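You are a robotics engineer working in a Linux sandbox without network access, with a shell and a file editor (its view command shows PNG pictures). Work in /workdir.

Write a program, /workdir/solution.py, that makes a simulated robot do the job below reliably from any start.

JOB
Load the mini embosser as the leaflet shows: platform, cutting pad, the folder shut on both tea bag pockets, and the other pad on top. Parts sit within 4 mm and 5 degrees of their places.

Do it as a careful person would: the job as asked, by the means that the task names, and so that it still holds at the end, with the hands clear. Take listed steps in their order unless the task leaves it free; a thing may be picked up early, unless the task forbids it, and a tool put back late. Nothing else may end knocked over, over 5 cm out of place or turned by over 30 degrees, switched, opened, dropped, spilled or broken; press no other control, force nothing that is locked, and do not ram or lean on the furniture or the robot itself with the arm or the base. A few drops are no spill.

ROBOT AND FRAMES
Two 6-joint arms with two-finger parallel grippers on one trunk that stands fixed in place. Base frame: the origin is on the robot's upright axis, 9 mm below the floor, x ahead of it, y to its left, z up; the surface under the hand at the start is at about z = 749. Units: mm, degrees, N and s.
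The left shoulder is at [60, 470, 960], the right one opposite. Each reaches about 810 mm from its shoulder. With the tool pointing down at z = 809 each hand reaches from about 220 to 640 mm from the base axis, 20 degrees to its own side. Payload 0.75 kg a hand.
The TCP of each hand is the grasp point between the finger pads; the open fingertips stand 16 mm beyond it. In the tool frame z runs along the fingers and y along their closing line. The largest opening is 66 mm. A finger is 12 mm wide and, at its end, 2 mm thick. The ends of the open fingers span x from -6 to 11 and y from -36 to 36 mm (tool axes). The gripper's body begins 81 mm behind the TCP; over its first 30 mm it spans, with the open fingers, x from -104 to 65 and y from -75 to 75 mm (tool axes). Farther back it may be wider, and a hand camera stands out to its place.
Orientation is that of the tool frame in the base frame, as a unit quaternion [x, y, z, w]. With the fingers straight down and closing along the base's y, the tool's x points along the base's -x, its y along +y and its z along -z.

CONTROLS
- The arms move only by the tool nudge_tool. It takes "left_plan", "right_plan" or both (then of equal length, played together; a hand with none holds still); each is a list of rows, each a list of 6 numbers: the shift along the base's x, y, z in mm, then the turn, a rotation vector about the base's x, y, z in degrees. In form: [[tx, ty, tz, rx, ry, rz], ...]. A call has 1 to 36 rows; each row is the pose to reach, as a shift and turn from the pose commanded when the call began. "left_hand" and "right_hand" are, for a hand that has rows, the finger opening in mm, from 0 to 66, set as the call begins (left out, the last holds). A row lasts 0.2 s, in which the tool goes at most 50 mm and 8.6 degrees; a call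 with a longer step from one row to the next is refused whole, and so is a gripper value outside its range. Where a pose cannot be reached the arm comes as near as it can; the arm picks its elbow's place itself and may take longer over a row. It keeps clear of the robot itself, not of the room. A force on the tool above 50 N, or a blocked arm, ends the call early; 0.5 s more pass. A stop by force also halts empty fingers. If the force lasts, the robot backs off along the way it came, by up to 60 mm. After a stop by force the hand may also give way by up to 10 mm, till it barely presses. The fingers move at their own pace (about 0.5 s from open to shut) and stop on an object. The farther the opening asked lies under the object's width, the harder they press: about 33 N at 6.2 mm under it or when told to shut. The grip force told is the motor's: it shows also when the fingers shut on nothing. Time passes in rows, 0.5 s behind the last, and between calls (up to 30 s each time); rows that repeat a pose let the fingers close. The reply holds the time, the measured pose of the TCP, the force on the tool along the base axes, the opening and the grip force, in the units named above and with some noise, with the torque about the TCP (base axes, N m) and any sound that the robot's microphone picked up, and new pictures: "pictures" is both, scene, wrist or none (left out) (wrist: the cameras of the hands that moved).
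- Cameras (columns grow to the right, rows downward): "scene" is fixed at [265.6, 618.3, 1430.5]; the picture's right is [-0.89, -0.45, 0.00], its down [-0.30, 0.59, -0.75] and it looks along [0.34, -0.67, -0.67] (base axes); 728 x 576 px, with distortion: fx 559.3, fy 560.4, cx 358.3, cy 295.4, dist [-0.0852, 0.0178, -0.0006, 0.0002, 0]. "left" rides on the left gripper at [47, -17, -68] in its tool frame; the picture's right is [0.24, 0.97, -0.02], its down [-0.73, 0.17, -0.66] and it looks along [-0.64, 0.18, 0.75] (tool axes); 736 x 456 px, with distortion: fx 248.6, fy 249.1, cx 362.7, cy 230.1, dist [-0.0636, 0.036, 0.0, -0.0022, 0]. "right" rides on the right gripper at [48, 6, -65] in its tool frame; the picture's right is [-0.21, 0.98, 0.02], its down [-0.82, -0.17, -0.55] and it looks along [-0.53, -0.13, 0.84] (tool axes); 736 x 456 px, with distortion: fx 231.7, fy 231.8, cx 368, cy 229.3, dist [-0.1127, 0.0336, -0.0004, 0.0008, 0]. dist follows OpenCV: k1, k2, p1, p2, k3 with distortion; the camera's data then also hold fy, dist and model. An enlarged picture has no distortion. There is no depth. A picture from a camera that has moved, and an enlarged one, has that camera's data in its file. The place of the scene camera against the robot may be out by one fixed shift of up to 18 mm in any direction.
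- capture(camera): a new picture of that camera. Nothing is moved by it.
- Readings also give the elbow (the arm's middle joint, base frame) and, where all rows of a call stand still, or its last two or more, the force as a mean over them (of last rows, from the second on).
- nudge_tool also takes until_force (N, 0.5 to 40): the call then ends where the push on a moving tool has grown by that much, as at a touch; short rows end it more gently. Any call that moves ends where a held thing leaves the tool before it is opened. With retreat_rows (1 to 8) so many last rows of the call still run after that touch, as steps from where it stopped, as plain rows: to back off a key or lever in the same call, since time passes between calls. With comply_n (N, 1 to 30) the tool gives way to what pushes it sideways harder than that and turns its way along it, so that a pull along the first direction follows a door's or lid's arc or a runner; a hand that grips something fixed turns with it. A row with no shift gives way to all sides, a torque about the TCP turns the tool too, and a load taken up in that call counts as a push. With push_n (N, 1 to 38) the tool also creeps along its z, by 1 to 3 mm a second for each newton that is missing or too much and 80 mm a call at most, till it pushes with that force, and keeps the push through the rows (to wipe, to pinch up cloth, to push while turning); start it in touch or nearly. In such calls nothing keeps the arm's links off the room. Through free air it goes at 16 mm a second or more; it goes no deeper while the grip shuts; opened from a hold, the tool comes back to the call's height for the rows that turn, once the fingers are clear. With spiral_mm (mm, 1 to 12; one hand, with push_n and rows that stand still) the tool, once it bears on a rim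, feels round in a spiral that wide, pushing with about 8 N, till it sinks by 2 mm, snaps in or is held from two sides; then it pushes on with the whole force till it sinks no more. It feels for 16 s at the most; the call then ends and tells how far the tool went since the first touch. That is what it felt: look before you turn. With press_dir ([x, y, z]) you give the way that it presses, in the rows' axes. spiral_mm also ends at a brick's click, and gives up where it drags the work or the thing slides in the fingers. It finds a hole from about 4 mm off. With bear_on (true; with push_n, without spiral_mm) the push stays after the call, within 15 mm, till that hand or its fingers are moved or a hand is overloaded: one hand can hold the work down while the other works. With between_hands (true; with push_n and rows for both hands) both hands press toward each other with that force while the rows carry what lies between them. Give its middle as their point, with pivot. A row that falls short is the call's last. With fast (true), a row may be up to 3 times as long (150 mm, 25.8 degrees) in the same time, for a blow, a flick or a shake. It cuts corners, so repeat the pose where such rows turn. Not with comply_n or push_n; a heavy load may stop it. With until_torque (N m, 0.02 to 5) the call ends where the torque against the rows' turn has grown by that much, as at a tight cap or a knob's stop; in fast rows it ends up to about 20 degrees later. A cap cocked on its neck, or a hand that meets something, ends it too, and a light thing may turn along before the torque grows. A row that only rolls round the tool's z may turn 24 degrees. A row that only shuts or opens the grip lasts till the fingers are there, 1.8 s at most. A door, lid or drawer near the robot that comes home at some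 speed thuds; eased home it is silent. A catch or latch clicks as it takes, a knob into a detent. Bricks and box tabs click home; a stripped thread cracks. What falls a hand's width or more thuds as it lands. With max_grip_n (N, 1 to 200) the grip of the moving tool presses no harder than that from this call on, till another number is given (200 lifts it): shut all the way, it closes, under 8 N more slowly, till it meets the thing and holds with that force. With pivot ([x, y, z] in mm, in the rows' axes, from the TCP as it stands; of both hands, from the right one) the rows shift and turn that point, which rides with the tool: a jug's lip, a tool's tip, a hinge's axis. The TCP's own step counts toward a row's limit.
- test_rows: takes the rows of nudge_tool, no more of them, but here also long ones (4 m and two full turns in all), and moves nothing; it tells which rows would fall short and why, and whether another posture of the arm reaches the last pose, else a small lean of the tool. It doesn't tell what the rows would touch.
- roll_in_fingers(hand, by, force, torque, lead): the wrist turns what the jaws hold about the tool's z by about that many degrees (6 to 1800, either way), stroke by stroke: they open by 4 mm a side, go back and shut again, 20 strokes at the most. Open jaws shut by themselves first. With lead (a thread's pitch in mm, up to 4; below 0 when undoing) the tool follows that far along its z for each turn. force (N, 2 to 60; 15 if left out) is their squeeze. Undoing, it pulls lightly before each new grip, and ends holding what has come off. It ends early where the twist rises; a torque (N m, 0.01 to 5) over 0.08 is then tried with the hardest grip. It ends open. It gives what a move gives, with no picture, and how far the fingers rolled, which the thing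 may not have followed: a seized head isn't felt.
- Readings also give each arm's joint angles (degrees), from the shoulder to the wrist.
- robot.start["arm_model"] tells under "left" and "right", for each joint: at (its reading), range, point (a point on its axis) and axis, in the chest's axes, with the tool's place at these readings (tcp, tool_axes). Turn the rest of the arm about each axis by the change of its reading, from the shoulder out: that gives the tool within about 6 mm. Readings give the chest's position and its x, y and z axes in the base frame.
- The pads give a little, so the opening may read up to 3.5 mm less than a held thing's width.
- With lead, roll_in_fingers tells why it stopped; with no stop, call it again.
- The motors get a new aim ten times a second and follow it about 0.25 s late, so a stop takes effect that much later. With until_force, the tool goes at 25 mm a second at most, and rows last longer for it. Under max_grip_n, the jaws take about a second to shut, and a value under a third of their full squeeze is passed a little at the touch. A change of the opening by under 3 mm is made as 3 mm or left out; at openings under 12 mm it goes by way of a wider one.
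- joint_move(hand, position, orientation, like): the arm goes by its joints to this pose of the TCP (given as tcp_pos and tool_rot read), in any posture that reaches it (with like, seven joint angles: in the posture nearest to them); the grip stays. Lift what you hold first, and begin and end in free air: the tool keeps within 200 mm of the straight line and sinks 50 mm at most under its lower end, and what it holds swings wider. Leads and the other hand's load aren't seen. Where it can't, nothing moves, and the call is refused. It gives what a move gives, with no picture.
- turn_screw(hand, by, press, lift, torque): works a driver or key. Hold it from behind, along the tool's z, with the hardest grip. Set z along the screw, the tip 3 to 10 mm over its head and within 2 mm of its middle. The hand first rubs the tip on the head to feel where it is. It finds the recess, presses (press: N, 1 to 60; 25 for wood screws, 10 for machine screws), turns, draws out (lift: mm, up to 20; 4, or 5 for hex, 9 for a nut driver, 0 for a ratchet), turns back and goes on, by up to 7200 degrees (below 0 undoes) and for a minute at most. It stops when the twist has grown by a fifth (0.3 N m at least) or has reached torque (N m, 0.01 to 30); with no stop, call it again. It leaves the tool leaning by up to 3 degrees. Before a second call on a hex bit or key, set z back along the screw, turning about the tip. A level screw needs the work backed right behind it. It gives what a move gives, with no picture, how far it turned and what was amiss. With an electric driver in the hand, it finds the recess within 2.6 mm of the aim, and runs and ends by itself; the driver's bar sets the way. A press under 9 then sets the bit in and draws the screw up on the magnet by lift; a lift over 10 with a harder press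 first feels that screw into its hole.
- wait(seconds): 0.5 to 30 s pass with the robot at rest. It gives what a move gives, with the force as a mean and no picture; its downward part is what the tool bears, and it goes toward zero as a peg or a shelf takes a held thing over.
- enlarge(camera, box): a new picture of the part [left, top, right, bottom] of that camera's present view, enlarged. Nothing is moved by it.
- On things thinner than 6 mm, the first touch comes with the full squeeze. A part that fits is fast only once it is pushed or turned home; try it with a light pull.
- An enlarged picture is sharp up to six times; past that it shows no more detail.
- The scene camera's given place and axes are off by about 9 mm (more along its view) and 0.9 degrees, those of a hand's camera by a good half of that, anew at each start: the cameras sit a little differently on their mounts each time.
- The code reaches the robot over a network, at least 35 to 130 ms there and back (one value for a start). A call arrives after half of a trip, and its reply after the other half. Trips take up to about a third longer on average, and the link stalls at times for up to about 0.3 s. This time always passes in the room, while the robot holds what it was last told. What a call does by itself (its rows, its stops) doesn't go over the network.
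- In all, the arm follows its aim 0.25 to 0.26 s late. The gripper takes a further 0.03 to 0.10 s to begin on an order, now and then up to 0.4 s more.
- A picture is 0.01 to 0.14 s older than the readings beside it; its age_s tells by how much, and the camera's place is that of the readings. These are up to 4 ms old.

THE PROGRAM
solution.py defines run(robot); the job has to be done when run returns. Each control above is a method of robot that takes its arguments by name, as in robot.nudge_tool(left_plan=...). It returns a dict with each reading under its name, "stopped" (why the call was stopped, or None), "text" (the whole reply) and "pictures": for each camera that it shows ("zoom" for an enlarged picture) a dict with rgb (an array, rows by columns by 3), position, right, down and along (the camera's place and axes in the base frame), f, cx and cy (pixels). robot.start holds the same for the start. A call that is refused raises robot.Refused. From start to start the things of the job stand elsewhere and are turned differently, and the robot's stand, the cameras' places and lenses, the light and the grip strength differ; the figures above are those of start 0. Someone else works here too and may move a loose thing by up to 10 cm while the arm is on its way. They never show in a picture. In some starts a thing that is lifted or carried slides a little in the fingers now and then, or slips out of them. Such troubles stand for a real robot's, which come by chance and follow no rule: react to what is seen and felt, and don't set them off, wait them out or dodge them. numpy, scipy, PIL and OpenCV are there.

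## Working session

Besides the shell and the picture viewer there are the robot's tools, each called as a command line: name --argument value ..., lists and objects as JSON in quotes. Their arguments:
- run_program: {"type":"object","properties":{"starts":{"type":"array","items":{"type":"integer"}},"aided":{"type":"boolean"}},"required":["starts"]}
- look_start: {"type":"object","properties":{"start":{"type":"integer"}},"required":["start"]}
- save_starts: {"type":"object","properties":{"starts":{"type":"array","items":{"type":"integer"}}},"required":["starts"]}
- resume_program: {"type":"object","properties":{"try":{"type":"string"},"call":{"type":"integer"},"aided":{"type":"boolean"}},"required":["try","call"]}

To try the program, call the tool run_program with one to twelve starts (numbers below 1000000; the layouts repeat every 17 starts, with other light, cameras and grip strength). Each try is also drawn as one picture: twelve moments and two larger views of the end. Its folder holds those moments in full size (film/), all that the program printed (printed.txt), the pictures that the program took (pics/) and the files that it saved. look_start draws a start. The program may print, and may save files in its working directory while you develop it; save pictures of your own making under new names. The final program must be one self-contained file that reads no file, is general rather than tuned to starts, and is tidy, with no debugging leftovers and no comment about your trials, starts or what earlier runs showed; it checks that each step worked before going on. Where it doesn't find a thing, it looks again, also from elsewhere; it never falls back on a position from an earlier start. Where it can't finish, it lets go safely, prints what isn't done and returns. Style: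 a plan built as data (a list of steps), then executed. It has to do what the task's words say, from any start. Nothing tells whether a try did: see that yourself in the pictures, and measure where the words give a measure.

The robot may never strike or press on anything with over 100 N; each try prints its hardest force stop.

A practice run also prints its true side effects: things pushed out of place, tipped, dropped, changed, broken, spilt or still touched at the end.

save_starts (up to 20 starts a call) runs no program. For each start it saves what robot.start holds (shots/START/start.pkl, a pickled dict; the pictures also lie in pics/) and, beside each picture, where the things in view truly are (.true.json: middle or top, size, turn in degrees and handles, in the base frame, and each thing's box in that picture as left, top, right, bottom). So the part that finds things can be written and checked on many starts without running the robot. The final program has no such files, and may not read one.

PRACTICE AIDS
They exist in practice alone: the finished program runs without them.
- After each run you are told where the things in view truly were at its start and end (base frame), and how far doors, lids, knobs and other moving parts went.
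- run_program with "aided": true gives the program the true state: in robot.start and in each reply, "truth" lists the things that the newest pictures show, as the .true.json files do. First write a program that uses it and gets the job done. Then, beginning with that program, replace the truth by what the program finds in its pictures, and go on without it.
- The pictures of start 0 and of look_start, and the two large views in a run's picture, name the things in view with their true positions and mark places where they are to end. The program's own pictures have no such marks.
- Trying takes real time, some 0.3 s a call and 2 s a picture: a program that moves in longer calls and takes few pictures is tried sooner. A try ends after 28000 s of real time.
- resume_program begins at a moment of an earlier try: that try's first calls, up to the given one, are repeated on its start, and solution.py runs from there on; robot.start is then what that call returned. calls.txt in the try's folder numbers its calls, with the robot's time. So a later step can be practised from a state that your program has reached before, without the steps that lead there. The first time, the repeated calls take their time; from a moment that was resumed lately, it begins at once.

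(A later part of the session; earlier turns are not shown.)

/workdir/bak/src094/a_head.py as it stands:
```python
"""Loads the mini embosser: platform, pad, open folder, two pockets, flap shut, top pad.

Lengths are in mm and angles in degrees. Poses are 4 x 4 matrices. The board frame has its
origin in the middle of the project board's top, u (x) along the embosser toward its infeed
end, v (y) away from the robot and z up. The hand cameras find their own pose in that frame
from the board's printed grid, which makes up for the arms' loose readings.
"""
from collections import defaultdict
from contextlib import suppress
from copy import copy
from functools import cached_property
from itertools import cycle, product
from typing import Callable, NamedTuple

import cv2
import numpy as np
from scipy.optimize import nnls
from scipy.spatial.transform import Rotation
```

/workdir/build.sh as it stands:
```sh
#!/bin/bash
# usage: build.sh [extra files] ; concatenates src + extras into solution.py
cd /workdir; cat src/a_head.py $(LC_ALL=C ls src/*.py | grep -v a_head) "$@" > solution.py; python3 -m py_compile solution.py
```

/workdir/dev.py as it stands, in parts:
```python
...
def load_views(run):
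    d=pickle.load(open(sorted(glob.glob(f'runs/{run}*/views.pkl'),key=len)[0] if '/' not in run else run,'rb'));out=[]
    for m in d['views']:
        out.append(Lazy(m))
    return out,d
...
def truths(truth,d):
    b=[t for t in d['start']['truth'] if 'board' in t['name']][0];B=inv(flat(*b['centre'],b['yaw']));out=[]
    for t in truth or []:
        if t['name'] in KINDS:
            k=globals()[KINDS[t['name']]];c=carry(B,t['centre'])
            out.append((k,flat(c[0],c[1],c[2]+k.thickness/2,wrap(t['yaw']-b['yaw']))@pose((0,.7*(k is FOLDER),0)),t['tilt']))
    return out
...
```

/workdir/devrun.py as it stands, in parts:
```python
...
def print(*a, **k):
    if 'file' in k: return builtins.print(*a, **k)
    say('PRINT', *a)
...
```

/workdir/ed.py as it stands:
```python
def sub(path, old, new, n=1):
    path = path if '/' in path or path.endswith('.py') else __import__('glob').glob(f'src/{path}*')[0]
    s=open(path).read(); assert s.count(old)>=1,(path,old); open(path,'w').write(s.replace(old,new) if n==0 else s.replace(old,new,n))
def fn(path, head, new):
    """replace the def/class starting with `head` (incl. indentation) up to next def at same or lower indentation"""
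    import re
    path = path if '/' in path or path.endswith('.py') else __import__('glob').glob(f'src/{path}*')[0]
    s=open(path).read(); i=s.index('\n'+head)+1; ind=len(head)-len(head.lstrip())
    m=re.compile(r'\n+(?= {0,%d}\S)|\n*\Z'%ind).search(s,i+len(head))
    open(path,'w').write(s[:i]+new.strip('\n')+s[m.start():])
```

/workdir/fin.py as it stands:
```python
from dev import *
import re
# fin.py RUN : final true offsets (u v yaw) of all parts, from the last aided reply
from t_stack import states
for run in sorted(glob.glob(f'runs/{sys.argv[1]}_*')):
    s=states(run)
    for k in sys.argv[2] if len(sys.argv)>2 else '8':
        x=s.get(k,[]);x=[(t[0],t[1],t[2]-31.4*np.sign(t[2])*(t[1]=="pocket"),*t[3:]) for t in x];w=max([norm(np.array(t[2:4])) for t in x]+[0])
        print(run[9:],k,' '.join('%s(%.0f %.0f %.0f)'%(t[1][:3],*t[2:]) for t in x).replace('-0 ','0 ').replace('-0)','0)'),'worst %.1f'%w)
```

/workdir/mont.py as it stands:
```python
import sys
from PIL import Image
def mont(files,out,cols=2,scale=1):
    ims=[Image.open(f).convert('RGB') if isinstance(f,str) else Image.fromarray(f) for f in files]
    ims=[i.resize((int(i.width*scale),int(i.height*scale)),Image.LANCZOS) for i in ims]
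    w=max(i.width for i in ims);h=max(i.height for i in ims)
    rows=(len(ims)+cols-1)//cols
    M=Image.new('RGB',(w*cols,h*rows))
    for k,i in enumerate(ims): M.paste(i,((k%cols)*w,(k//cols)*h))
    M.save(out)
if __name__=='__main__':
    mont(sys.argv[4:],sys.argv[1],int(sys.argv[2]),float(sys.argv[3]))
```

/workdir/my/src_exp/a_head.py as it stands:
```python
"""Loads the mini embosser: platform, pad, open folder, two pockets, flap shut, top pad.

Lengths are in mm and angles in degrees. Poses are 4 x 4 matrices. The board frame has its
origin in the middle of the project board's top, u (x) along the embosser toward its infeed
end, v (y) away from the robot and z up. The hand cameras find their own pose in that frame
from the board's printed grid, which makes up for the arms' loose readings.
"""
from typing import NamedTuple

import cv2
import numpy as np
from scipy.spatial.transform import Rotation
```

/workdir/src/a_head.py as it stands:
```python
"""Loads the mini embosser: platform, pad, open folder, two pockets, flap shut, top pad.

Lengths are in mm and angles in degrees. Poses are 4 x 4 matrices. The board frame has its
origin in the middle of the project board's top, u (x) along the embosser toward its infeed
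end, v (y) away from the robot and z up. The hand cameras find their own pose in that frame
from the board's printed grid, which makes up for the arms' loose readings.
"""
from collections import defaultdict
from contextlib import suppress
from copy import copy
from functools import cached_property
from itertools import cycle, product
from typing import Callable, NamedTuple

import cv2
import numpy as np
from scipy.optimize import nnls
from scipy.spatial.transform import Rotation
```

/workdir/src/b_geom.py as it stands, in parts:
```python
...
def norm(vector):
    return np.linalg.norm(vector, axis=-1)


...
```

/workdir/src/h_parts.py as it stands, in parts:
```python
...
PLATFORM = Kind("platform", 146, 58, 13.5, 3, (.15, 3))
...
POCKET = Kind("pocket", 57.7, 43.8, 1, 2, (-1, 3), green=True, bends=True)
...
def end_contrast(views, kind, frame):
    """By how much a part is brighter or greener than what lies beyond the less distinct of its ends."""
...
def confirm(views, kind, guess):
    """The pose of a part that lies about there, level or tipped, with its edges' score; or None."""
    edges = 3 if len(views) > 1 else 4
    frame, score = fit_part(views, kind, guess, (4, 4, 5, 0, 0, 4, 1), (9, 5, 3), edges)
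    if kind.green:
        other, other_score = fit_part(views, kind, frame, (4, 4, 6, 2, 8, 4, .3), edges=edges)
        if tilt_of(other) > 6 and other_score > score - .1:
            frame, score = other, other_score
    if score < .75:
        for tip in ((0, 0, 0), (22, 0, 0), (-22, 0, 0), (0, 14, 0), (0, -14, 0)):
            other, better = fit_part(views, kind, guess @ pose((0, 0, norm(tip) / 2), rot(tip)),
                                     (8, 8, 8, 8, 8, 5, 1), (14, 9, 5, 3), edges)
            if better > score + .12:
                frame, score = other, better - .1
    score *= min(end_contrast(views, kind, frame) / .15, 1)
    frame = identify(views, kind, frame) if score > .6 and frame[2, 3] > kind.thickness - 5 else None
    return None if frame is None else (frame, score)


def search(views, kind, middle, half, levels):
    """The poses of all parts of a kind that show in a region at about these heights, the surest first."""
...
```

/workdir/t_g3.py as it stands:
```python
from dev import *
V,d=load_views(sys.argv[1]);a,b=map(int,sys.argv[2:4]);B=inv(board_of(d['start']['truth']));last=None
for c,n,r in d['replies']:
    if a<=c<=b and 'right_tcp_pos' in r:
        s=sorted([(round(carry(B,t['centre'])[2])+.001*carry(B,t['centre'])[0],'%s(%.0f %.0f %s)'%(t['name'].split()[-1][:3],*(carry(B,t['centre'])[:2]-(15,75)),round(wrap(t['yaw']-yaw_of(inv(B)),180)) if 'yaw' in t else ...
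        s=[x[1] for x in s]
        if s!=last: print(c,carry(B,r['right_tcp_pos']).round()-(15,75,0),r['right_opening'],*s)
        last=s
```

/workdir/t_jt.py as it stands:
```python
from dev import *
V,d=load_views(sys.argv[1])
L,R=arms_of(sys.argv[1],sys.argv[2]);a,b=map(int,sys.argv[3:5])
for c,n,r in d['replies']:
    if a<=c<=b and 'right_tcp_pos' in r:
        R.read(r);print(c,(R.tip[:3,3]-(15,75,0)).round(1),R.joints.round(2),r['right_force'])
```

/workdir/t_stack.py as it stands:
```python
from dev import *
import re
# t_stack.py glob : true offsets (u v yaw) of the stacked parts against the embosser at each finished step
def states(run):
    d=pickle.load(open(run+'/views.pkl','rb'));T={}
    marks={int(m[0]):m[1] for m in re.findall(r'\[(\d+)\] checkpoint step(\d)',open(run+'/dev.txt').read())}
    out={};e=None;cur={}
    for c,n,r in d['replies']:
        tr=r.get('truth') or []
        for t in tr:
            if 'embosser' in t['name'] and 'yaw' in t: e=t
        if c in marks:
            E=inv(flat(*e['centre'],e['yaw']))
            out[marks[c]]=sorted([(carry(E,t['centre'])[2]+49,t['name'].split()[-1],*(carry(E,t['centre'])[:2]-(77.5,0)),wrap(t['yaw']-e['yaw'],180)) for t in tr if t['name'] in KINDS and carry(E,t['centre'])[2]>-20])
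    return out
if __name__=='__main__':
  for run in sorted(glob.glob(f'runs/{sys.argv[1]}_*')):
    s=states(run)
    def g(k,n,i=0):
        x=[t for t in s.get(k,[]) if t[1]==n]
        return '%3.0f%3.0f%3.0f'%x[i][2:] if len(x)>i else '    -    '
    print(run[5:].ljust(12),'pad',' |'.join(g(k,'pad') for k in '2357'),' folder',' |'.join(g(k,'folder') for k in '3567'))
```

```bash
cd /workdir && python3 - <<'E'
from ed import *
sub('h_', """    score *= min(end_contrast(views, kind, frame) / .15, 1)
""", """    score *= np.clip(end_contrast(views, kind, frame) / .15, .72 * (kind.opacity == 1), 1)      # an end may lie by a pale stick
""")
E
cat > t_fp2.py <<'E'
from dev import *
# false positives / misses of search on survey + find views
import re
runs=sorted(glob.glob('runs/0[6-9]*/views.pkl'));runs=[r for r in runs if re.search(r'/(060|086|093|094|095|082|083)_',r)][int(sys.argv[1])::2]
for p in runs:
    V,d=load_views(p)
    if not d['start'].get('truth') or d['start']['t']>0: continue
    R=[l for l in V if l.side=='right']
    sets=[([l() for l in R[1:8]],(110,0),(280,200))]
    big=[l for l in R[8:] if l.m['opening']>65 and 55<l.m['tip'][2,3]<140 and l.m['tip'][1,3]<-20]
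    sets+=[([l()],l.m['tip'][:2,3],(110,110)) for l in big[:6]]
    out=[]
    for vs,mid,half in sets:
        T=[t for v in vs[::-1] for t in truths(v.truth,d)]
        for K in (PLATFORM,POCKET):
            F=search(vs,K,mid,half,sorted({K.thickness,max(K.thickness,12)}))
            for f in F:
                e=min([norm(t[1][:2,3]-f[:2,3]) for t in T if t[0] is K]+[999])
                if e>6: out.append(f'FP {vs[-1].call} {K.name} {f[:3,3].round()} e{e:.0f} c{end_contrast(vs,K,f):.2f}')
            if len(vs)>1 and len(F)<1+(K is POCKET): out.append(f'miss {K.name}')
    print(p[5:-10],*out,flush=True)
E
(python3 t_fp2.py 0 > my/o0.txt 2>&1 & python3 t_fp2.py 1 > my/o1.txt 2>&1; wait); cat my/o0.txt my/o1.txt | awk 'NF>1'; cat my/o0.txt my/o1.txt | wc -l
```

```text
060_start65 FP 129 pocket [ -91. -109.    8.] e7 c0.16 FP 155 pocket [ -90. -108.    9.] e6 c0.15
44
```

```bash
cd /workdir; ./build.sh devlog.py devrun.py
```

```text
(no output)
```

run_program --starts '[127,128,130,131,132,133,134,135,136,137,138,139]' --aided true

```text
start 127: the program ran to its end; ended at 551 s after 257 calls; force stops 0; side effects: none; picture: runs/096_start127/film.png
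truly, at the start (base frame, mm): mini platform middle [656.0, -372.0, 762.0], turned -68.0 degrees; mini cutting pad middle [506.0, -302.0, 767.0], turned -89.0 degrees; mini embossing folder middle [368.0, 149.0, 769.0], turned -102.0 degrees; small tea bag pocket middle [383.0, -11.0, 766.0], turned -83.0 degrees; small tea bag pocket middle [387.0, -126.0, 766.0], turned -91.0 degrees; mini cutting pad middle [403.0, -306.0, 767.0], turned -87.0 degrees; mini folder flap middle [424.0, 137.0, 769.0], turned to 180.0 degrees (shut 0.0, open 180.0); mini crank middle [546.0, 11.0, 822.0], turned to -0.0 degrees (shut 0.0, open 360.0); mini embosser middle [568.0, -18.0, 805.0], turned -88.0 degrees; mini roller middle [567.0, 5.0, 775.0], turned to -0.0 degrees (shut 0.0, open 360.0); grey project board middle [495.0, -82.0, 756.0], turned -88.0 degrees
truly, at the end (base frame, mm): mini platform middle [570.0, -96.0, 792.0], turned -88.0 degrees; mini cutting pad middle [569.0, -95.0, 801.0], turned -88.0 degrees; mini embossing folder middle [571.0, -93.0, 803.0], turned -88.0 degrees; small tea bag pocket middle [569.0, -62.0, 805.0], turned -88.0 degrees; small tea bag pocket middle [571.0, -124.0, 805.0], turned -88.0 degrees; mini cutting pad middle [570.0, -96.0, 809.0], turned -88.0 degrees; mini folder flap middle [571.0, -93.0, 807.0], turned to -0.0 degrees (shut 0.0, open 180.0); grey project board middle [495.0, -82.0, 756.0], turned -88.0 degrees; mini crank middle [546.0, 11.0, 822.0], turned to -0.3 degrees (shut 0.0, open 360.0); mini embosser middle [568.0, -17.0, 805.0], turned -88.0 degrees; mini roller middle [567.0, 5.0, 775.0], turned to -0.3 degrees (shut 0.0, open 360.0); leaflet middle [809.0, -63.0, 876.0], turned -84.0 degrees
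truly, parts that move: mini folder flap turns from 0 (shut) to 180 (open) degrees: 180 at the start, -0 to 180 on the way, -0 at the end; mini crank turns from 0 (shut) to 360 (open) degrees: -0 at the start, -0.3 to -0 on the way, -0.3 at the end; mini roller turns from 0 (shut) to 360 (open) degrees: -0 at the start, -0.3 to -0 on the way, -0.3 at the end

start 128: the program ran to its end; ended at 558 s after 240 calls; force stops 0; side effects: none; picture: runs/096_start128/film.png
truly, at the start (base frame, mm): mini platform middle [518.0, -455.0, 760.0], turned -59.0 degrees; mini cutting pad middle [405.0, -338.0, 765.0], turned -97.0 degrees; mini embossing folder middle [333.0, 125.0, 767.0], turned -99.0 degrees; small tea bag pocket middle [323.0, -33.0, 764.0], turned -91.0 degrees; small tea bag pocket middle [312.0, -147.0, 764.0], turned -99.0 degrees; mini cutting pad middle [303.0, -327.0, 765.0], turned -95.0 degrees; mini folder flap middle [389.0, 116.0, 767.0], turned to 180.0 degrees (shut 0.0, open 180.0); mini crank middle [488.0, -33.0, 820.0], turned to -0.0 degrees (shut 0.0, open 360.0); mini embosser middle [506.0, -64.0, 803.0], turned -96.0 degrees; mini roller middle [508.0, -42.0, 773.0], turned to -0.0 degrees (shut 0.0, open 360.0); grey project board middle [425.0, -119.0, 754.0], turned -96.0 degrees
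truly, at the end (base frame, mm): mini platform middle [497.0, -141.0, 790.0], turned -96.0 degrees; mini cutting pad middle [497.0, -138.0, 799.0], turned -95.0 degrees; mini embossing folder middle [498.0, -140.0, 801.0], turned -94.0 degrees; small tea bag pocket middle [503.0, -107.0, 803.0], turned -95.0 degrees; small tea bag pocket middle [496.0, -170.0, 803.0], turned -93.0 degrees; mini cutting pad middle [498.0, -141.0, 807.0], turned -95.0 degrees; mini folder flap middle [498.0, -140.0, 805.0], turned to -0.0 degrees (shut 0.0, open 180.0); grey project board middle [425.0, -119.0, 754.0], turned -96.0 degrees; mini crank middle [488.0, -33.0, 820.0], turned to -0.3 degrees (shut 0.0, open 360.0); mini embosser middle [506.0, -64.0, 803.0], turned -96.0 degrees; mini roller middle [508.0, -42.0, 773.0], turned to -0.3 degrees (shut 0.0, open 360.0)
truly, parts that move: mini folder flap turns from 0 (shut) to 180 (open) degrees: 180 at the start, -0 to 180 on the way, -0 at the end; mini crank turns from 0 (shut) to 360 (open) degrees: -0 at the start, -0.3 to -0 on the way, -0.3 at the end; mini roller turns from 0 (shut) to 360 (open) degrees: -0 at the start, -0.3 to -0 on the way, -0.3 at the end

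start 130: the program ran to its end; ended at 721 s after 337 calls; force stops 0; side effects: none; picture: runs/096_start130/film.png
truly, at the start (base frame, mm): mini platform middle [534.0, -356.0, 752.0], turned 89.0 degrees; mini cutting pad middle [450.0, -351.0, 757.0], turned -94.0 degrees; mini embossing folder middle [359.0, 108.0, 759.0], turned 96.0 degrees; small tea bag pocket middle [354.0, -50.0, 756.0], turned -88.0 degrees; small tea bag pocket middle [347.0, -165.0, 756.0], turned -96.0 degrees; mini cutting pad middle [347.0, -345.0, 757.0], turned -92.0 degrees; mini folder flap middle [303.0, 102.0, 759.0], turned to 180.0 degrees (shut 0.0, open 180.0); mini crank middle [519.0, -42.0, 812.0], turned to -0.0 degrees (shut 0.0, open 360.0); mini embosser middle [538.0, -73.0, 794.0], turned -93.0 degrees; mini roller middle [539.0, -50.0, 765.0], turned to -0.0 degrees (shut 0.0, open 360.0); grey project board middle [460.0, -131.0, 745.0], turned -93.0 degrees
truly, at the end (base frame, mm): mini platform middle [533.0, -147.0, 782.0], turned -93.0 degrees; mini cutting pad middle [530.0, -155.0, 790.0], turned -93.0 degrees; mini embossing folder middle [520.0, -161.0, 793.0], turned -96.0 degrees; small tea bag pocket middle [505.0, -211.0, 795.0], turned -86.0 degrees; small tea bag pocket middle [510.0, -145.0, 795.0], turned -87.0 degrees; mini cutting pad middle [534.0, -151.0, 799.0], turned -94.0 degrees; mini folder flap middle [520.0, -161.0, 797.0], turned to -0.0 degrees (shut 0.0, open 180.0); grey project board middle [460.0, -131.0, 745.0], turned -93.0 degrees; mini crank middle [519.0, -42.0, 812.0], turned to -0.5 degrees (shut 0.0, open 360.0); mini embosser middle [538.0, -73.0, 794.0], turned -93.0 degrees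; mini roller middle [539.0, -50.0, 765.0], turned to -0.5 degrees (shut 0.0, open 360.0); leaflet middle [762.0, -123.0, 866.0], turned -101.0 degrees
truly, parts that move: mini folder flap turns from 0 (shut) to 180 (open) degrees: 180 at the start, -0 to 180 on the way, -0 at the end; mini crank turns from 0 (shut) to 360 (open) degrees: -0 at the start, -0.5 to -0 on the way, -0.5 at the end; mini roller turns from 0 (shut) to 360 (open) degrees: -0 at the start, -0.5 to -0 on the way, -0.5 at the end

start 131: the program ran to its end; ended at 532 s after 242 calls; force stops 0; side effects: none; picture: runs/096_start131/film.png
truly, at the start (base frame, mm): mini platform middle [595.0, -225.0, 763.0], turned 81.0 degrees; mini cutting pad middle [506.0, -286.0, 768.0], turned -86.0 degrees; mini embossing folder middle [349.0, 158.0, 769.0], turned -85.0 degrees; small tea bag pocket middle [368.0, -1.0, 767.0], turned -80.0 degrees; small tea bag pocket middle [378.0, -116.0, 767.0], turned -88.0 degrees; mini cutting pad middle [403.0, -294.0, 768.0], turned -84.0 degrees; mini folder flap middle [405.0, 162.0, 769.0], turned to 180.0 degrees (shut 0.0, open 180.0); mini crank middle [530.0, 29.0, 822.0], turned to -0.0 degrees (shut 0.0, open 360.0); grey project board middle [484.0, -67.0, 756.0], turned -85.0 degrees; mini embosser middle [554.0, 2.0, 805.0], turned -85.0 degrees; mini roller middle [552.0, 24.0, 775.0], turned to -0.0 degrees (shut 0.0, open 360.0)
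truly, at the end (base frame, mm): mini platform middle [560.0, -75.0, 793.0], turned -85.0 degrees; mini cutting pad middle [560.0, -75.0, 801.0], turned -85.0 degrees; mini embossing folder middle [560.0, -73.0, 804.0], turned -86.0 degrees; small tea bag pocket middle [564.0, -105.0, 806.0], turned -85.0 degrees; small tea bag pocket middle [558.0, -42.0, 806.0], turned -85.0 degrees; mini cutting pad middle [560.0, -75.0, 810.0], turned -86.0 degrees; mini folder flap middle [560.0, -73.0, 807.0], turned to -0.0 degrees (shut 0.0, open 180.0); grey project board middle [484.0, -67.0, 756.0], turned -85.0 degrees; mini crank middle [530.0, 29.0, 822.0], turned to -0.2 degrees (shut 0.0, open 360.0); mini embosser middle [554.0, 2.0, 805.0], turned -85.0 degrees; mini roller middle [552.0, 24.0, 775.0], turned to -0.2 degrees (shut 0.0, open 360.0); leaflet middle [787.0, -2.0, 877.0], turned -80.0 degrees
truly, parts that move: mini folder flap turns from 0 (shut) to 180 (open) degrees: 180 at the start, -0 to 180 on the way, -0 at the end; mini crank turns from 0 (shut) to 360 (open) degrees: -0 at the start, -0.2 to -0 on the way, -0.2 at the end; mini roller turns from 0 (shut) to 360 (open) degrees: -0 at the start, -0.2 to -0 on the way, -0.2 at the end

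start 132: the program ran to its end; ended at 516 s after 246 calls; force stops 0; side effects: none; picture: runs/096_start132/film.png
truly, at the start (base frame, mm): mini platform middle [576.0, -267.0, 762.0], turned 83.0 degrees; mini cutting pad middle [485.0, -269.0, 767.0], turned -94.0 degrees; mini embossing folder middle [390.0, 195.0, 769.0], turned -102.0 degrees; small tea bag pocket middle [390.0, 32.0, 766.0], turned -88.0 degrees; small tea bag pocket middle [383.0, -83.0, 766.0], turned -96.0 degrees; mini cutting pad middle [382.0, -263.0, 767.0], turned -92.0 degrees; mini folder flap middle [446.0, 183.0, 769.0], turned to 180.0 degrees (shut 0.0, open 180.0); mini crank middle [554.0, 39.0, 822.0], turned to -0.0 degrees (shut 0.0, open 360.0); mini embosser middle [573.0, 9.0, 804.0], turned -93.0 degrees; grey project board middle [495.0, -49.0, 755.0], turned -93.0 degrees
truly, at the end (base frame, mm): mini platform middle [569.0, -69.0, 792.0], turned -93.0 degrees; mini cutting pad middle [569.0, -67.0, 800.0], turned -94.0 degrees; mini embossing folder middle [569.0, -68.0, 803.0], turned -93.0 degrees; small tea bag pocket middle [567.0, -99.0, 805.0], turned -91.0 degrees; small tea bag pocket middle [570.0, -38.0, 805.0], turned -93.0 degrees; mini cutting pad middle [569.0, -68.0, 809.0], turned -94.0 degrees; mini folder flap middle [569.0, -68.0, 807.0], turned to -0.0 degrees (shut 0.0, open 180.0); grey project board middle [495.0, -49.0, 755.0], turned -93.0 degrees; mini crank middle [554.0, 39.0, 822.0], turned to -0.2 degrees (shut 0.0, open 360.0); mini embosser middle [573.0, 9.0, 804.0], turned -93.0 degrees; mini roller middle [575.0, 31.0, 775.0], turned to -0.2 degrees (shut 0.0, open 360.0); leaflet middle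 [771.0, -26.0, 876.0], turned -96.0 degrees
truly, parts that move: mini folder flap turns from 0 (shut) to 180 (open) degrees: 180 at the start, -0 to 180 on the way, -0 at the end; mini crank turns from 0 (shut) to 360 (open) degrees: -0 at the start, -0.2 to -0 on the way, -0.2 at the end; mini roller turns from 0 (shut) to 360 (open) degrees: -0 at the start, -0.2 to -0 on the way, -0.2 at the end

start 133: the program ran to its end; ended at 376 s after 142 calls; force stops 0; side effects: none; picture: runs/096_start133/film.png
truly, at the start (base frame, mm): mini platform middle [557.0, -350.0, 751.0], turned 80.0 degrees; mini cutting pad middle [452.0, -316.0, 756.0], turned -97.0 degrees; mini embossing folder middle [378.0, 143.0, 757.0], turned 99.0 degrees; small tea bag pocket middle [370.0, -11.0, 755.0], turned -91.0 degrees; small tea bag pocket middle [358.0, -126.0, 755.0], turned -99.0 degrees; mini cutting pad middle [350.0, -306.0, 756.0], turned -95.0 degrees; mini folder flap middle [322.0, 134.0, 757.0], turned to 180.0 degrees (shut 0.0, open 180.0); mini crank middle [535.0, -11.0, 810.0], turned to -0.0 degrees (shut 0.0, open 360.0); mini embosser middle [553.0, -43.0, 793.0], turned -96.0 degrees; mini roller middle [555.0, -20.0, 763.0], turned to -0.0 degrees (shut 0.0, open 360.0); grey project board middle [472.0, -97.0, 744.0], turned -96.0 degrees
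truly, at the end (base frame, mm): mini platform middle [545.0, -119.0, 781.0], turned -96.0 degrees; mini cutting pad middle [541.0, -119.0, 789.0], turned -95.0 degrees; mini embossing folder middle [560.0, -124.0, 792.0], turned -91.0 degrees; small tea bag pocket middle [365.0, 24.0, 751.0], turned -74.0 degrees; small tea bag pocket middle [369.0, -92.0, 751.0], turned -115.0 degrees; mini cutting pad middle [350.0, -306.0, 756.0], turned -95.0 degrees; mini folder flap middle [560.0, -124.0, 795.0], turned to -0.0 degrees (shut 0.0, open 180.0); grey project board middle [472.0, -97.0, 744.0], turned -96.0 degrees; mini crank middle [535.0, -11.0, 810.0], turned to -0.2 degrees (shut 0.0, open 360.0); mini embosser middle [553.0, -42.0, 793.0], turned -96.0 degrees; leaflet middle [757.0, -172.0, 865.0], turned -98.0 degrees
truly, parts that move: mini folder flap turns from 0 (shut) to 180 (open) degrees: 180 at the start, -0 to 180 on the way, -0 at the end; mini crank turns from 0 (shut) to 360 (open) degrees: -0 at the start, -0.2 to -0 on the way, -0.2 at the end; mini roller turns from 0 (shut) to 360 (open) degrees: -0 at the start, -0.2 to -0 on the way, -0.2 at the end

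start 134: the program ran to its end; ended at 623 s after 267 calls; force stops 0; side effects: none; picture: runs/096_start134/film.png
truly, at the start (base frame, mm): mini platform middle [622.0, -311.0, 757.0], turned -168.0 degrees; mini cutting pad middle [475.0, -256.0, 762.0], turned -90.0 degrees; mini embossing folder middle [348.0, 195.0, 763.0], turned 106.0 degrees; small tea bag pocket middle [358.0, 37.0, 761.0], turned -84.0 degrees; small tea bag pocket middle [360.0, -78.0, 761.0], turned -92.0 degrees; mini cutting pad middle [372.0, -258.0, 762.0], turned -88.0 degrees; mini folder flap middle [293.0, 179.0, 763.0], turned to 180.0 degrees (shut 0.0, open 180.0); mini crank middle [522.0, 56.0, 816.0], turned to -0.0 degrees (shut 0.0, open 360.0); mini embosser middle [543.0, 27.0, 799.0], turned -89.0 degrees; grey project board middle [469.0, -36.0, 750.0], turned -89.0 degrees
truly, at the end (base frame, mm): mini platform middle [544.0, -52.0, 787.0], turned -89.0 degrees; mini cutting pad middle [544.0, -50.0, 795.0], turned -89.0 degrees; mini embossing folder middle [543.0, -50.0, 798.0], turned -86.0 degrees; small tea bag pocket middle [543.0, -18.0, 800.0], turned -88.0 degrees; small tea bag pocket middle [544.0, -81.0, 800.0], turned -87.0 degrees; mini cutting pad middle [545.0, -50.0, 804.0], turned -89.0 degrees; mini folder flap middle [543.0, -50.0, 801.0], turned to -0.0 degrees (shut 0.0, open 180.0); grey project board middle [469.0, -36.0, 750.0], turned -89.0 degrees; mini crank middle [522.0, 56.0, 816.0], turned to -0.3 degrees (shut 0.0, open 360.0); mini embosser middle [543.0, 27.0, 799.0], turned -89.0 degrees; mini roller middle [543.0, 50.0, 769.0], turned to -0.3 degrees (shut 0.0, open 360.0); leaflet middle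 [773.0, -15.0, 871.0], turned -81.0 degrees
truly, parts that move: mini folder flap turns from 0 (shut) to 180 (open) degrees: 180 at the start, -0 to 180 on the way, -0 at the end; mini crank turns from 0 (shut) to 360 (open) degrees: -0 at the start, -0.3 to -0 on the way, -0.3 at the end; mini roller turns from 0 (shut) to 360 (open) degrees: -0 at the start, -0.3 to -0 on the way, -0.3 at the end

start 135: the program ran to its end; ended at 601 s after 261 calls; force stops 0; side effects: none; picture: runs/096_start135/film.png
truly, at the start (base frame, mm): mini platform middle [385.0, -124.0, 761.0], turned 94.0 degrees; mini cutting pad middle [414.0, -296.0, 765.0], turned -91.0 degrees; mini embossing folder middle [298.0, 160.0, 767.0], turned -93.0 degrees; small tea bag pocket middle [301.0, -1.0, 764.0], turned -85.0 degrees; small tea bag pocket middle [301.0, -116.0, 764.0], turned -93.0 degrees; mini cutting pad middle [311.0, -296.0, 765.0], turned -89.0 degrees; mini folder flap middle [355.0, 157.0, 767.0], turned to 180.0 degrees (shut 0.0, open 180.0); mini crank middle [464.0, 16.0, 820.0], turned to -0.0 degrees (shut 0.0, open 360.0); mini embosser middle [486.0, -13.0, 803.0], turned -90.0 degrees; mini roller middle [486.0, 9.0, 773.0], turned to -0.0 degrees (shut 0.0, open 360.0); grey project board middle [411.0, -76.0, 754.0], turned -90.0 degrees; leaflet middle [701.0, -3.0, 874.0], turned -87.0 degrees
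truly, at the end (base frame, mm): mini platform middle [485.0, -91.0, 791.0], turned -90.0 degrees; mini cutting pad middle [485.0, -91.0, 799.0], turned -89.0 degrees; mini embossing folder middle [485.0, -91.0, 801.0], turned -90.0 degrees; small tea bag pocket middle [487.0, -122.0, 803.0], turned -92.0 degrees; small tea bag pocket middle [486.0, -59.0, 803.0], turned -87.0 degrees; mini cutting pad middle [486.0, -92.0, 808.0], turned -90.0 degrees; mini folder flap middle [485.0, -91.0, 805.0], turned to -0.0 degrees (shut 0.0, open 180.0); grey project board middle [411.0, -76.0, 754.0], turned -90.0 degrees; mini crank middle [464.0, 16.0, 820.0], turned to -0.2 degrees (shut 0.0, open 360.0); mini embosser middle [486.0, -13.0, 803.0], turned -90.0 degrees; mini roller middle [486.0, 9.0, 773.0], turned to -0.2 degrees (shut 0.0, open 360.0); leaflet middle [701.0, -3.0, 874.0], turned -87.0 degrees
truly, parts that move: mini folder flap turns from 0 (shut) to 180 (open) degrees: 180 at the start, -0 to 180 on the way, -0 at the end; mini crank turns from 0 (shut) to 360 (open) degrees: -0 at the start, -0.2 to -0 on the way, -0.2 at the end; mini roller turns from 0 (shut) to 360 (open) degrees: -0 at the start, -0.2 to -0 on the way, -0.2 at the end

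start 136: the program ran to its end; ended at 627 s after 269 calls; force stops 0; side effects: none; picture: runs/096_start136/film.png
truly, at the start (base frame, mm): mini platform middle [603.0, -328.0, 768.0], turned 96.0 degrees; mini cutting pad middle [505.0, -263.0, 772.0], turned -89.0 degrees; mini embossing folder middle [374.0, 188.0, 774.0], turned 93.0 degrees; small tea bag pocket middle [384.0, 29.0, 771.0], turned -83.0 degrees; small tea bag pocket middle [387.0, -86.0, 771.0], turned -91.0 degrees; mini cutting pad middle [402.0, -266.0, 772.0], turned -88.0 degrees; mini folder flap middle [317.0, 185.0, 774.0], turned to 180.0 degrees (shut 0.0, open 180.0); mini crank middle [548.0, 50.0, 827.0], turned to -0.0 degrees (shut 0.0, open 360.0); grey project board middle [496.0, -43.0, 761.0], turned -88.0 degrees; mini embosser middle [570.0, 21.0, 810.0], turned -88.0 degrees
truly, at the end (base frame, mm): mini platform middle [572.0, -57.0, 798.0], turned -89.0 degrees; mini cutting pad middle [575.0, -59.0, 806.0], turned -89.0 degrees; mini embossing folder middle [573.0, -57.0, 808.0], turned -90.0 degrees; small tea bag pocket middle [574.0, -24.0, 810.0], turned -86.0 degrees; small tea bag pocket middle [574.0, -86.0, 810.0], turned -87.0 degrees; mini cutting pad middle [572.0, -57.0, 815.0], turned -89.0 degrees; mini folder flap middle [573.0, -57.0, 812.0], turned to -0.0 degrees (shut 0.0, open 180.0); grey project board middle [496.0, -43.0, 761.0], turned -88.0 degrees; mini crank middle [548.0, 50.0, 827.0], turned to -0.3 degrees (shut 0.0, open 360.0); mini embosser middle [570.0, 21.0, 810.0], turned -88.0 degrees; mini roller middle [569.0, 44.0, 780.0], turned to -0.3 degrees (shut 0.0, open 360.0)
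truly, parts that move: mini folder flap turns from 0 (shut) to 180 (open) degrees: 180 at the start, -0 to 180 on the way, -0 at the end; mini crank turns from 0 (shut) to 360 (open) degrees: -0 at the start, -0.3 to -0 on the way, -0.3 at the end; mini roller turns from 0 (shut) to 360 (open) degrees: -0 at the start, -0.3 to -0 on the way, -0.3 at the end

start 137: the program ran to its end; ended at 606 s after 245 calls; force stops 0; side effects: none; picture: runs/096_start137/film.png
truly, at the start (base frame, mm): mini platform middle [489.0, -397.0, 752.0], turned -93.0 degrees; mini cutting pad middle [387.0, -361.0, 757.0], turned -94.0 degrees; mini embossing folder middle [292.0, 102.0, 758.0], turned -89.0 degrees; small tea bag pocket middle [291.0, -60.0, 756.0], turned -88.0 degrees; small tea bag pocket middle [284.0, -175.0, 756.0], turned -96.0 degrees; mini cutting pad middle [284.0, -355.0, 757.0], turned -92.0 degrees; mini crank middle [455.0, -52.0, 811.0], turned to -0.0 degrees (shut 0.0, open 360.0); mini folder flap middle [349.0, 103.0, 758.0], turned to 180.0 degrees (shut 0.0, open 180.0); mini embosser middle [475.0, -83.0, 794.0], turned -93.0 degrees; mini roller middle [476.0, -60.0, 764.0], turned to -0.0 degrees (shut 0.0, open 360.0); grey project board middle [396.0, -141.0, 745.0], turned -93.0 degrees; leaflet middle [700.0, -86.0, 866.0], turned -103.0 degrees
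truly, at the end (base frame, mm): mini platform middle [471.0, -160.0, 782.0], turned -93.0 degrees; mini cutting pad middle [470.0, -160.0, 790.0], turned -93.0 degrees; mini embossing folder middle [469.0, -161.0, 793.0], turned -91.0 degrees; small tea bag pocket middle [467.0, -190.0, 794.0], turned -93.0 degrees; small tea bag pocket middle [471.0, -128.0, 794.0], turned -91.0 degrees; mini cutting pad middle [470.0, -162.0, 799.0], turned -93.0 degrees; mini folder flap middle [469.0, -161.0, 796.0], turned to -0.0 degrees (shut 0.0, open 180.0); grey project board middle [396.0, -141.0, 745.0], turned -93.0 degrees; mini crank middle [455.0, -52.0, 811.0], turned to -0.2 degrees (shut 0.0, open 360.0); mini embosser middle [475.0, -83.0, 794.0], turned -93.0 degrees; mini roller middle [476.0, -60.0, 764.0], turned to -0.2 degrees (shut 0.0, open 360.0)
truly, parts that move: mini crank turns from 0 (shut) to 360 (open) degrees: -0 at the start, -0.2 to -0 on the way, -0.2 at the end; mini folder flap turns from 0 (shut) to 180 (open) degrees: 180 at the start, -0 to 180 on the way, -0 at the end; mini roller turns from 0 (shut) to 360 (open) degrees: -0 at the start, -0.2 to -0 on the way, -0.2 at the end

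start 138: the program ran to its end; ended at 544 s after 235 calls; force stops 0; side effects: none; picture: runs/096_start138/film.png
truly, at the start (base frame, mm): mini platform middle [612.0, -231.0, 758.0], turned 86.0 degrees; mini cutting pad middle [499.0, -275.0, 763.0], turned -84.0 degrees; mini embossing folder middle [332.0, 167.0, 764.0], turned 94.0 degrees; small tea bag pocket middle [353.0, 5.0, 762.0], turned -78.0 degrees; small tea bag pocket middle [366.0, -110.0, 762.0], turned -86.0 degrees; mini cutting pad middle [397.0, -287.0, 763.0], turned -82.0 degrees; mini folder flap middle [275.0, 163.0, 764.0], turned to 180.0 degrees (shut 0.0, open 180.0); mini crank middle [514.0, 40.0, 818.0], turned to -0.0 degrees (shut 0.0, open 360.0); mini embosser middle [538.0, 13.0, 800.0], turned -83.0 degrees; mini roller middle [536.0, 36.0, 771.0], turned to -0.0 degrees (shut 0.0, open 360.0); grey project board middle [471.0, -57.0, 751.0], turned -83.0 degrees
truly, at the end (base frame, mm): mini platform middle [547.0, -64.0, 788.0], turned -83.0 degrees; mini cutting pad middle [547.0, -63.0, 796.0], turned -84.0 degrees; mini embossing folder middle [546.0, -64.0, 799.0], turned -84.0 degrees; small tea bag pocket middle [549.0, -95.0, 801.0], turned -84.0 degrees; small tea bag pocket middle [541.0, -32.0, 801.0], turned -86.0 degrees; mini cutting pad middle [547.0, -64.0, 805.0], turned -83.0 degrees; mini folder flap middle [546.0, -64.0, 803.0], turned to -0.0 degrees (shut 0.0, open 180.0); grey project board middle [471.0, -57.0, 751.0], turned -83.0 degrees; mini crank middle [514.0, 40.0, 818.0], turned to -0.2 degrees (shut 0.0, open 360.0); mini embosser middle [538.0, 13.0, 800.0], turned -83.0 degrees; mini roller middle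 [536.0, 36.0, 771.0], turned to -0.2 degrees (shut 0.0, open 360.0); leaflet middle [745.0, -4.0, 872.0], turned -81.0 degrees
truly, parts that move: mini folder flap turns from 0 (shut) to 180 (open) degrees: 180 at the start, -0 to 180 on the way, -0 at the end; mini crank turns from 0 (shut) to 360 (open) degrees: -0 at the start, -0.2 to -0 on the way, -0.2 at the end; mini roller turns from 0 (shut) to 360 (open) degrees: -0 at the start, -0.2 to -0 on the way, -0.2 at the end

start 139: the program ran to its end; ended at 594 s after 247 calls; force stops 0; side effects: none; picture: runs/096_start139/film.png
truly, at the start (base frame, mm): mini platform middle [568.0, -313.0, 755.0], turned 99.0 degrees; mini cutting pad middle [479.0, -321.0, 760.0], turned -88.0 degrees; mini embossing folder middle [339.0, 125.0, 761.0], turned 92.0 degrees; small tea bag pocket middle [349.0, -33.0, 759.0], turned -82.0 degrees; small tea bag pocket middle [356.0, -147.0, 759.0], turned -90.0 degrees; mini cutting pad middle [376.0, -327.0, 760.0], turned -86.0 degrees; mini crank middle [512.0, -6.0, 814.0], turned to -0.0 degrees (shut 0.0, open 360.0); mini folder flap middle [282.0, 123.0, 761.0], turned to 180.0 degrees (shut 0.0, open 180.0); mini embosser middle [535.0, -34.0, 797.0], turned -87.0 degrees; mini roller middle [533.0, -12.0, 767.0], turned to -0.0 degrees (shut 0.0, open 360.0); grey project board middle [463.0, -101.0, 748.0], turned -87.0 degrees
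truly, at the end (base frame, mm): mini platform middle [540.0, -111.0, 785.0], turned -87.0 degrees; mini cutting pad middle [540.0, -111.0, 793.0], turned -88.0 degrees; mini embossing folder middle [539.0, -112.0, 796.0], turned -86.0 degrees; small tea bag pocket middle [538.0, -79.0, 797.0], turned -86.0 degrees; small tea bag pocket middle [541.0, -143.0, 797.0], turned -85.0 degrees; mini cutting pad middle [539.0, -111.0, 802.0], turned -87.0 degrees; mini folder flap middle [539.0, -112.0, 799.0], turned to -0.0 degrees (shut 0.0, open 180.0); grey project board middle [463.0, -101.0, 748.0], turned -87.0 degrees; mini crank middle [512.0, -6.0, 814.0], turned to -0.3 degrees (shut 0.0, open 360.0); mini embosser middle [535.0, -34.0, 797.0], turned -87.0 degrees; mini roller middle [533.0, -12.0, 767.0], turned to -0.3 degrees (shut 0.0, open 360.0)
truly, parts that move: mini crank turns from 0 (shut) to 360 (open) degrees: -0 at the start, -0.3 to -0 on the way, -0.3 at the end; mini folder flap turns from 0 (shut) to 180 (open) degrees: 180 at the start, -0 to 180 on the way, -0 at the end; mini roller turns from 0 (shut) to 360 (open) degrees: -0 at the start, -0.3 to -0 on the way, -0.3 at the end
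```

```bash
cd /workdir; python3 fin.py 096 8; for s in 130 133; do echo == $s; grep -v " hand \[" runs/096_start$s/dev.txt | awk '/step2/{p=1} p' | cut -c1-190; done
```

```text
start127 8 pla(2 -1 0) pad(0 -2 0) fol(-1 0 0) poc(-1 -1 0) poc(-2 -1 0) pad(2 -1 0) worst 2.0
start128 8 pla(0 -1 0) pad(-3 -1 1) fol(-1 0 2) poc(-3 2 1) poc(-2 1 3) pad(0 0 1) worst 3.4
start130 8 pla(-3 -1 0) pad(5 -4 0) fol(11 -13 -3) poc(27 -24 6) poc(31 -26 7) pad(1 0 -1) worst 40.0
start131 8 pla(0 -1 0) pad(0 -1 0) fol(-2 -1 -1) poc(-2 0 0) poc(-1 1 0) pad(0 -1 -1) worst 2.3
start132 8 pla(1 0 0) pad(-1 0 -1) fol(0 0 0) poc(1 -1 0) poc(-1 0 2) pad(0 0 -1) worst 1.4
start133 8  worst 0.0
start134 8 pla(2 0 0) pad(0 0 0) fol(-1 -1 3) poc(-1 -1 1) poc(-1 -1 2) pad(0 1 0) worst 1.6
start135 8 pla(0 -1 0) pad(0 -1 1) fol(0 -1 0) poc(0 0 3) poc(0 1 -2) pad(2 0 0) worst 1.5
start136 8 pla(1 -1 -1) pad(3 2 -1) fol(1 0 -2) poc(-1 2 2) poc(-2 0 1) pad(1 -1 -1) worst 3.4
start137 8 pla(0 0 0) pad(0 -1 0) fol(1 -2 2) poc(-1 -2 2) poc(-2 -2 0) pad(2 -1 0) worst 2.9
start138 8 pla(0 0 0) pad(-1 0 -1) fol(0 -1 -1) poc(-1 -3 -3) poc(0 -2 -1) pad(0 0 0) worst 2.7
start139 8 pla(0 1 0) pad(0 1 -1) fol(1 0 1) poc(-1 1 1) poc(0 0 2) pad(0 0 0) worst 1.2
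== 130
[119] checkpoint step2
[130]  pinch left 1.4  TRUE[-224. -142.   68.]  t 180.0
[130] scooped [-241.1  -89.6   14.5] -169.8 t0 -> [-231.7  -89.3   78.8] -167.9 t25 TRUE[-233.  -86.   79.] -166.0 t24 
[133]  pinch left 1.4  TRUE[-53. -79.  90.]  t 180.0
[139]  pinch right 1.1 [-51.5 -80.3  91.4] -92.0 t80 TRUE[-54. -80.  90.]  t 180.0
[147]  pinch right 1.1 [-59.2 -49.8  98.7] -0.1 t45 TRUE[-62. -51.  98.]  t 180.0
[156] measured [ 3.2  0.4  0.   0.   0.  -2.4] [-62.1 -51.8  98.1] 1.5 t45 TRUE[-62. -51.  98.]  t 180.0
[158]  pinch right 1.1 [ 26.2  16.  104.4] 0.3 t93 TRUE[ 23.  15. 103.]  t 180.0
[167]  pinch right 1.1 [ 17.5 103.3  81.6] -0.1 t93 TRUE[ 15. 103.  80.]  t 89.4
[170] CHECK folder [14.2 75.8 48.7] -0.4 t0 TRUE[15. 74. 48.] -1.0 t0  TRUE[ 16. 104.  78.]  t 89.6 
[170] checkpoint step3
[179] took pocket [  20.5 -111.8   10.5] 10.8 t17 TRUE[  16. -112.   16.] 10.0 t17  open 42.1 0.1 held [-3.92  0.   -0.98]
[190] CHECK pocket [-16.2  76.8  49.7] 3.4 t0 TRUE[-16.  76.  50.] 3.0 t0  TRUE[ 16. 104.  78.]  t 89.6 
[190] checkpoint step4
[200] took pocket [ -91.6 -108.7   10.6] -7.6 t0 TRUE[ -93. -108.   14.] -9.0 t1  open 42.1 0.5 held [-2.34  0.   -3.12]
[213] CHECK pocket [46.2 77.1 49.7] 4.5 t0 TRUE[46. 77. 50.] 4.0 t0  TRUE[ 16. 104.  78.]  t 89.6 
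[213] checkpoint step5
[213] straightened [-0.8  0.1 -0.4] [0.2 1.8 3.4] [-0.2  2.1  4.5]
[222] !! None ['heard: thud']
[225] CHECK shut folder [13.2 76.8 52.7] -1.2 t0 TRUE[14. 76. 48.] -2.0 t0   
[225] checkpoint step6
[237] CHECK shut folder [13.  77.1 52.7] -1.4 t0 TRUE[14. 76. 48.] -2.0 t0   
[237] checkpoint step7
[237] misfit [0.  2.7 0.3] 1.12 0.61
[243] pushed 44 -2.5
[251] pushed -44 -2.0
[253] misfit [ 23.2 -12.2   2.3] 7.53 1.37
[259] pushed in -19.6
[261] misfit [ 11.3 -12.4   3.8] 6.25 1.81
[267] pushed in -9.3
[269] misfit [ 11.7 -13.9   0.4] 6.92 2.85
[275] pushed in -9.9
[277] misfit [  9.6 -13.4  -0.2] 7.35 3.85
[289] pushed in -8.2
[291] misfit [ 10.4 -15.5  -0.5] 8.65 5.04
[304] pushed in -8.8
[306] PRINT The pockets could not be brought wholly within their tolerance.
[325] took cutting pad [220.2 -99.8  11.7] 0.9 t0 TRUE[ 220. -103.   11.] 1.0 t0  open 58.0 2.4 held [-0.08  0.   -7.85]
[336] CHECK cutting pad [15.  75.5 55.7] -0.8 t0 TRUE[16. 75. 54.] -1.0 t0   TRUE[27. 61. 48.] -3.0 t0 
[336] checkpoint step8
[337] cpu 67.605580547
== 133
[94] checkpoint step2
[104]  pinch left 1.0  TRUE[-220. -142.   67.]  t 180.0
[104] scooped [-243.1  -89.4   14.4] -164.9 t0 -> [-233.8  -87.    78.8] -162.5 t25 TRUE[-233.  -88.   78.] -162.0 t24 
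[106]  pinch left 1.0  TRUE[-53. -80.  92.]  t 180.0
[112]  pinch right 1.0 [-52.8 -81.3  90.7] -91.9 t81 TRUE[-53. -82.  91.]  t 180.0
[120]  pinch right 1.0 [-59.2 -50.7  99.5] 0.2 t45 TRUE[-59. -52.  98.]  t 180.0
[129] measured [ 0.4  0.5 -0.  -0.   0.  -2. ] [-59.3 -52.5  99.1] 1.6 t45 TRUE[-59. -52.  98.]  t 180.0
[131]  pinch right 1.0 [ 22.9  15.4 101.1] 0.3 t93 TRUE[24. 16. 97.]  t 180.0
[138]  pinch right 1.0 [ 14.7 103.2  84.1] 0.1 t93 TRUE[ 15. 103.  80.]  t 58.1
[140] !! None ['heard: thud']
[141] PRINT Stopped, as the folder's flap does not stand open. Not done: the open folder on the pad; the inner pocket in the folder; the outer pocket in the folder; the pockets straightened;
[142] cpu 40.091292454000005
```

```bash
cd /workdir && python3 t_g3.py 096_start130 237 253 | cut -c1-200; python3 t_jt.py 096_start130 7 237 253 | cut -c1-170; sed -n '238,253p' runs/096_start130/calls.txt | cut -c1-100 | head -3
```

```text
237 [ 21.   1. 135.] 65.9 pad(1 1 -1) fol(-1 1 -2) poc(-32 4 2) poc(30 3 3) fla(-1 1 -0.0)
240 [54. -2. 69.] 65.9 pad(1 1 -1) fol(-2 1 -3) poc(-32 4 1) poc(30 2 2) fla(-2 1 -0.0)
241 [53. -4. 69.] 65.9 pad(1 1 -1) fol(-2 -0 -4) poc(-32 3 0) poc(30 0 1) fla(-2 -0 -0.0)
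248 [-36.   0.  68.] 65.9 pad(1 1 -1) fol(-2 -1 -3) poc(-33 2 1) poc(30 0 2) fla(-2 -1 -0.0)
249 [-36.  -1.  70.] 65.9 pad(1 1 0) fol(8 -9 -2) poc(-7 -19 4) poc(55 -17 7) fla(8 -9 -0.0)
237 [  5.3   1.  121.3] [21.01 31.69 91.1  57.3  40.56 74.9 ] [11.6, 3.5, -4.3]
238 [38.3 -2.6 78.7] [16.18 38.08 87.63 54.55 50.34 81.21] [-11.5, -2.7, 3.3]
239 [37.9 -0.3 55.7] [15.34 43.3  83.31 54.88 54.12 82.7 ] [-14.3, -2.4, 2.7]
240 [38.7 -5.5 56.1] [15.5  42.36 85.09 55.34 53.36 82.17] [14.3, 4.0, -5.8]
241 [37.7 -7.5 55.9] [15.79 41.77 86.27 55.89 52.18 81.76] [15.4, 3.2, -6.3]
242 [38.8 -0.8 55.1] [15.35 43.17 83.55 54.62 53.91 82.75] [-12.8, -2.6, 3.0]
243 [45.5 -0.1 80. ] [14.57 40.16 83.73 52.89 56.25 84.93] [13.0, 4.3, -6.9]
244 [ 45.9 -10.6 116. ] [14.96 34.52 86.28 51.55 57.65 87.97] [13.7, 3.9, -5.0]
245 [-50.3   0.4  77.7] [25.35 44.56 75.42 52.56 47.48 94.18] [-10.9, -6.8, 3.4]
246 [-49.1   2.2  55.8] [24.62 48.53 72.48 53.32 49.73 95.16] [-14.5, -5.9, 4.0]
247 [-50.2   1.6  56.2] [24.61 48.66 72.32 53.72 50.02 95.09] [-10.2, -4.8, 4.1]
248 [-50.5  -3.   54.1] [24.9  48.26 73.56 54.12 49.42 94.75] [16.1, 7.4, -5.7]
249 [-50.6  -4.6  55.9] [24.99 47.81 74.06 54.16 49.32 94.75] [14.1, 5.3, -6.1]
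250 [-50.6   0.8  55.3] [24.72 48.8  72.12 53.36 50.21 95.1 ] [-14.0, -5.8, 3.4]
251 [-42.8   0.9  80.8] [23.96 45.39 73.31 51.98 52.07 96.62] [15.3, 7.2, -5.8]
252 [-41.8  -9.2 115.3] [24.38 40.32 75.67 50.52 53.58 99.44] [15.9, 6.7, -5.5]
253 [  4.7   0.  122.7] [21.19 31.38 91.29 57.03 40.37 75.07] [13.5, 5.3, -4.2]
238 544.2 s nudge_tool
239 546.1 s nudge_tool
240 548.0 s nudge_tool
```

```bash
cd /workdir && python3 t_g3.py 096_start133 130 141 | cut -c1-200; cat t_g3.py t_jt.py
```

```text
130 [  66. -128.  154.] 1.0 pad(-1 -1 0) fol(16 -137 0) fla(16 -140 180.0)
131 [ 60. -48. 126.] 1.0 pad(-1 -1 0) fla(9 -59 180.0)
132 [ 56.  -6. 168.] 1.0 pad(-1 -0 -1) fol(10 -22 0) fla(6 -16 162.4)
133 [ 56.  -8. 170.] 1.0 pad(-1 -0 -1) fol(9 -24 0) fla(5 -19 162.4)
134 [ 52.  42. 123.] 1.0 pad(-1 -3 1) fol(3 4 0) fla(1 31 97.7)
135 [ 52.  41. 119.] 1.0 pad(-1 -3 1) fol(3 2 0) fla(1 30 92.6)
136 [ 52.  40. 117.] 1.0 pad(-1 -3 1) fol(2 1 0) fla(0 29 90.7)
137 [ 51.  40. 112.] 1.0 pad(-1 -3 1) fol(1 0 0) fla(-1 29 86.8)
138 [ 52.  39. 111.] 1.0 pad(-0 -4 1) fol(1 2 0) fla(0 28 58.1)
139 [ 52.  39. 109.] 16.0 pad(-0 -4 1) fol(2 16 4) fla(1 31 59.8)
140 [ 89.  35. 139.] 16.0 pad(-0 -4 1) fol(3 15 5) fla(3 15 -0.0)
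from dev import *
V,d=load_views(sys.argv[1]);a,b=map(int,sys.argv[2:4]);B=inv(board_of(d['start']['truth']));last=None
for c,n,r in d['replies']:
    if a<=c<=b and 'right_tcp_pos' in r:
        s=sorted([(round(carry(B,t['centre'])[2])+.001*carry(B,t['centre'])[0],'%s(%.0f %.0f %s)'%(t['name'].split()[-1][:3],*(carry(B,t['centre'])[:2]-(15,75)),round(wrap(t['yaw']-yaw_of(inv(B)),180)) if 'yaw' in t else t.get('now'))) for t in r['truth'] if any(k in t['name'] for k in('pad','pocket','folder')) and carry(B,t['centre'])[2]>40])
        s=[x[1] for x in s]
        if s!=last: print(c,carry(B,r['right_tcp_pos']).round()-(15,75,0),r['right_opening'],*s)
        last=s
from dev import *
V,d=load_views(sys.argv[1])
L,R=arms_of(sys.argv[1],sys.argv[2]);a,b=map(int,sys.argv[3:5])
for c,n,r in d['replies']:
    if a<=c<=b and 'right_tcp_pos' in r:
        R.read(r);print(c,(R.tip[:3,3]-(15,75,0)).round(1),R.joints.round(2),r['right_force'])
```

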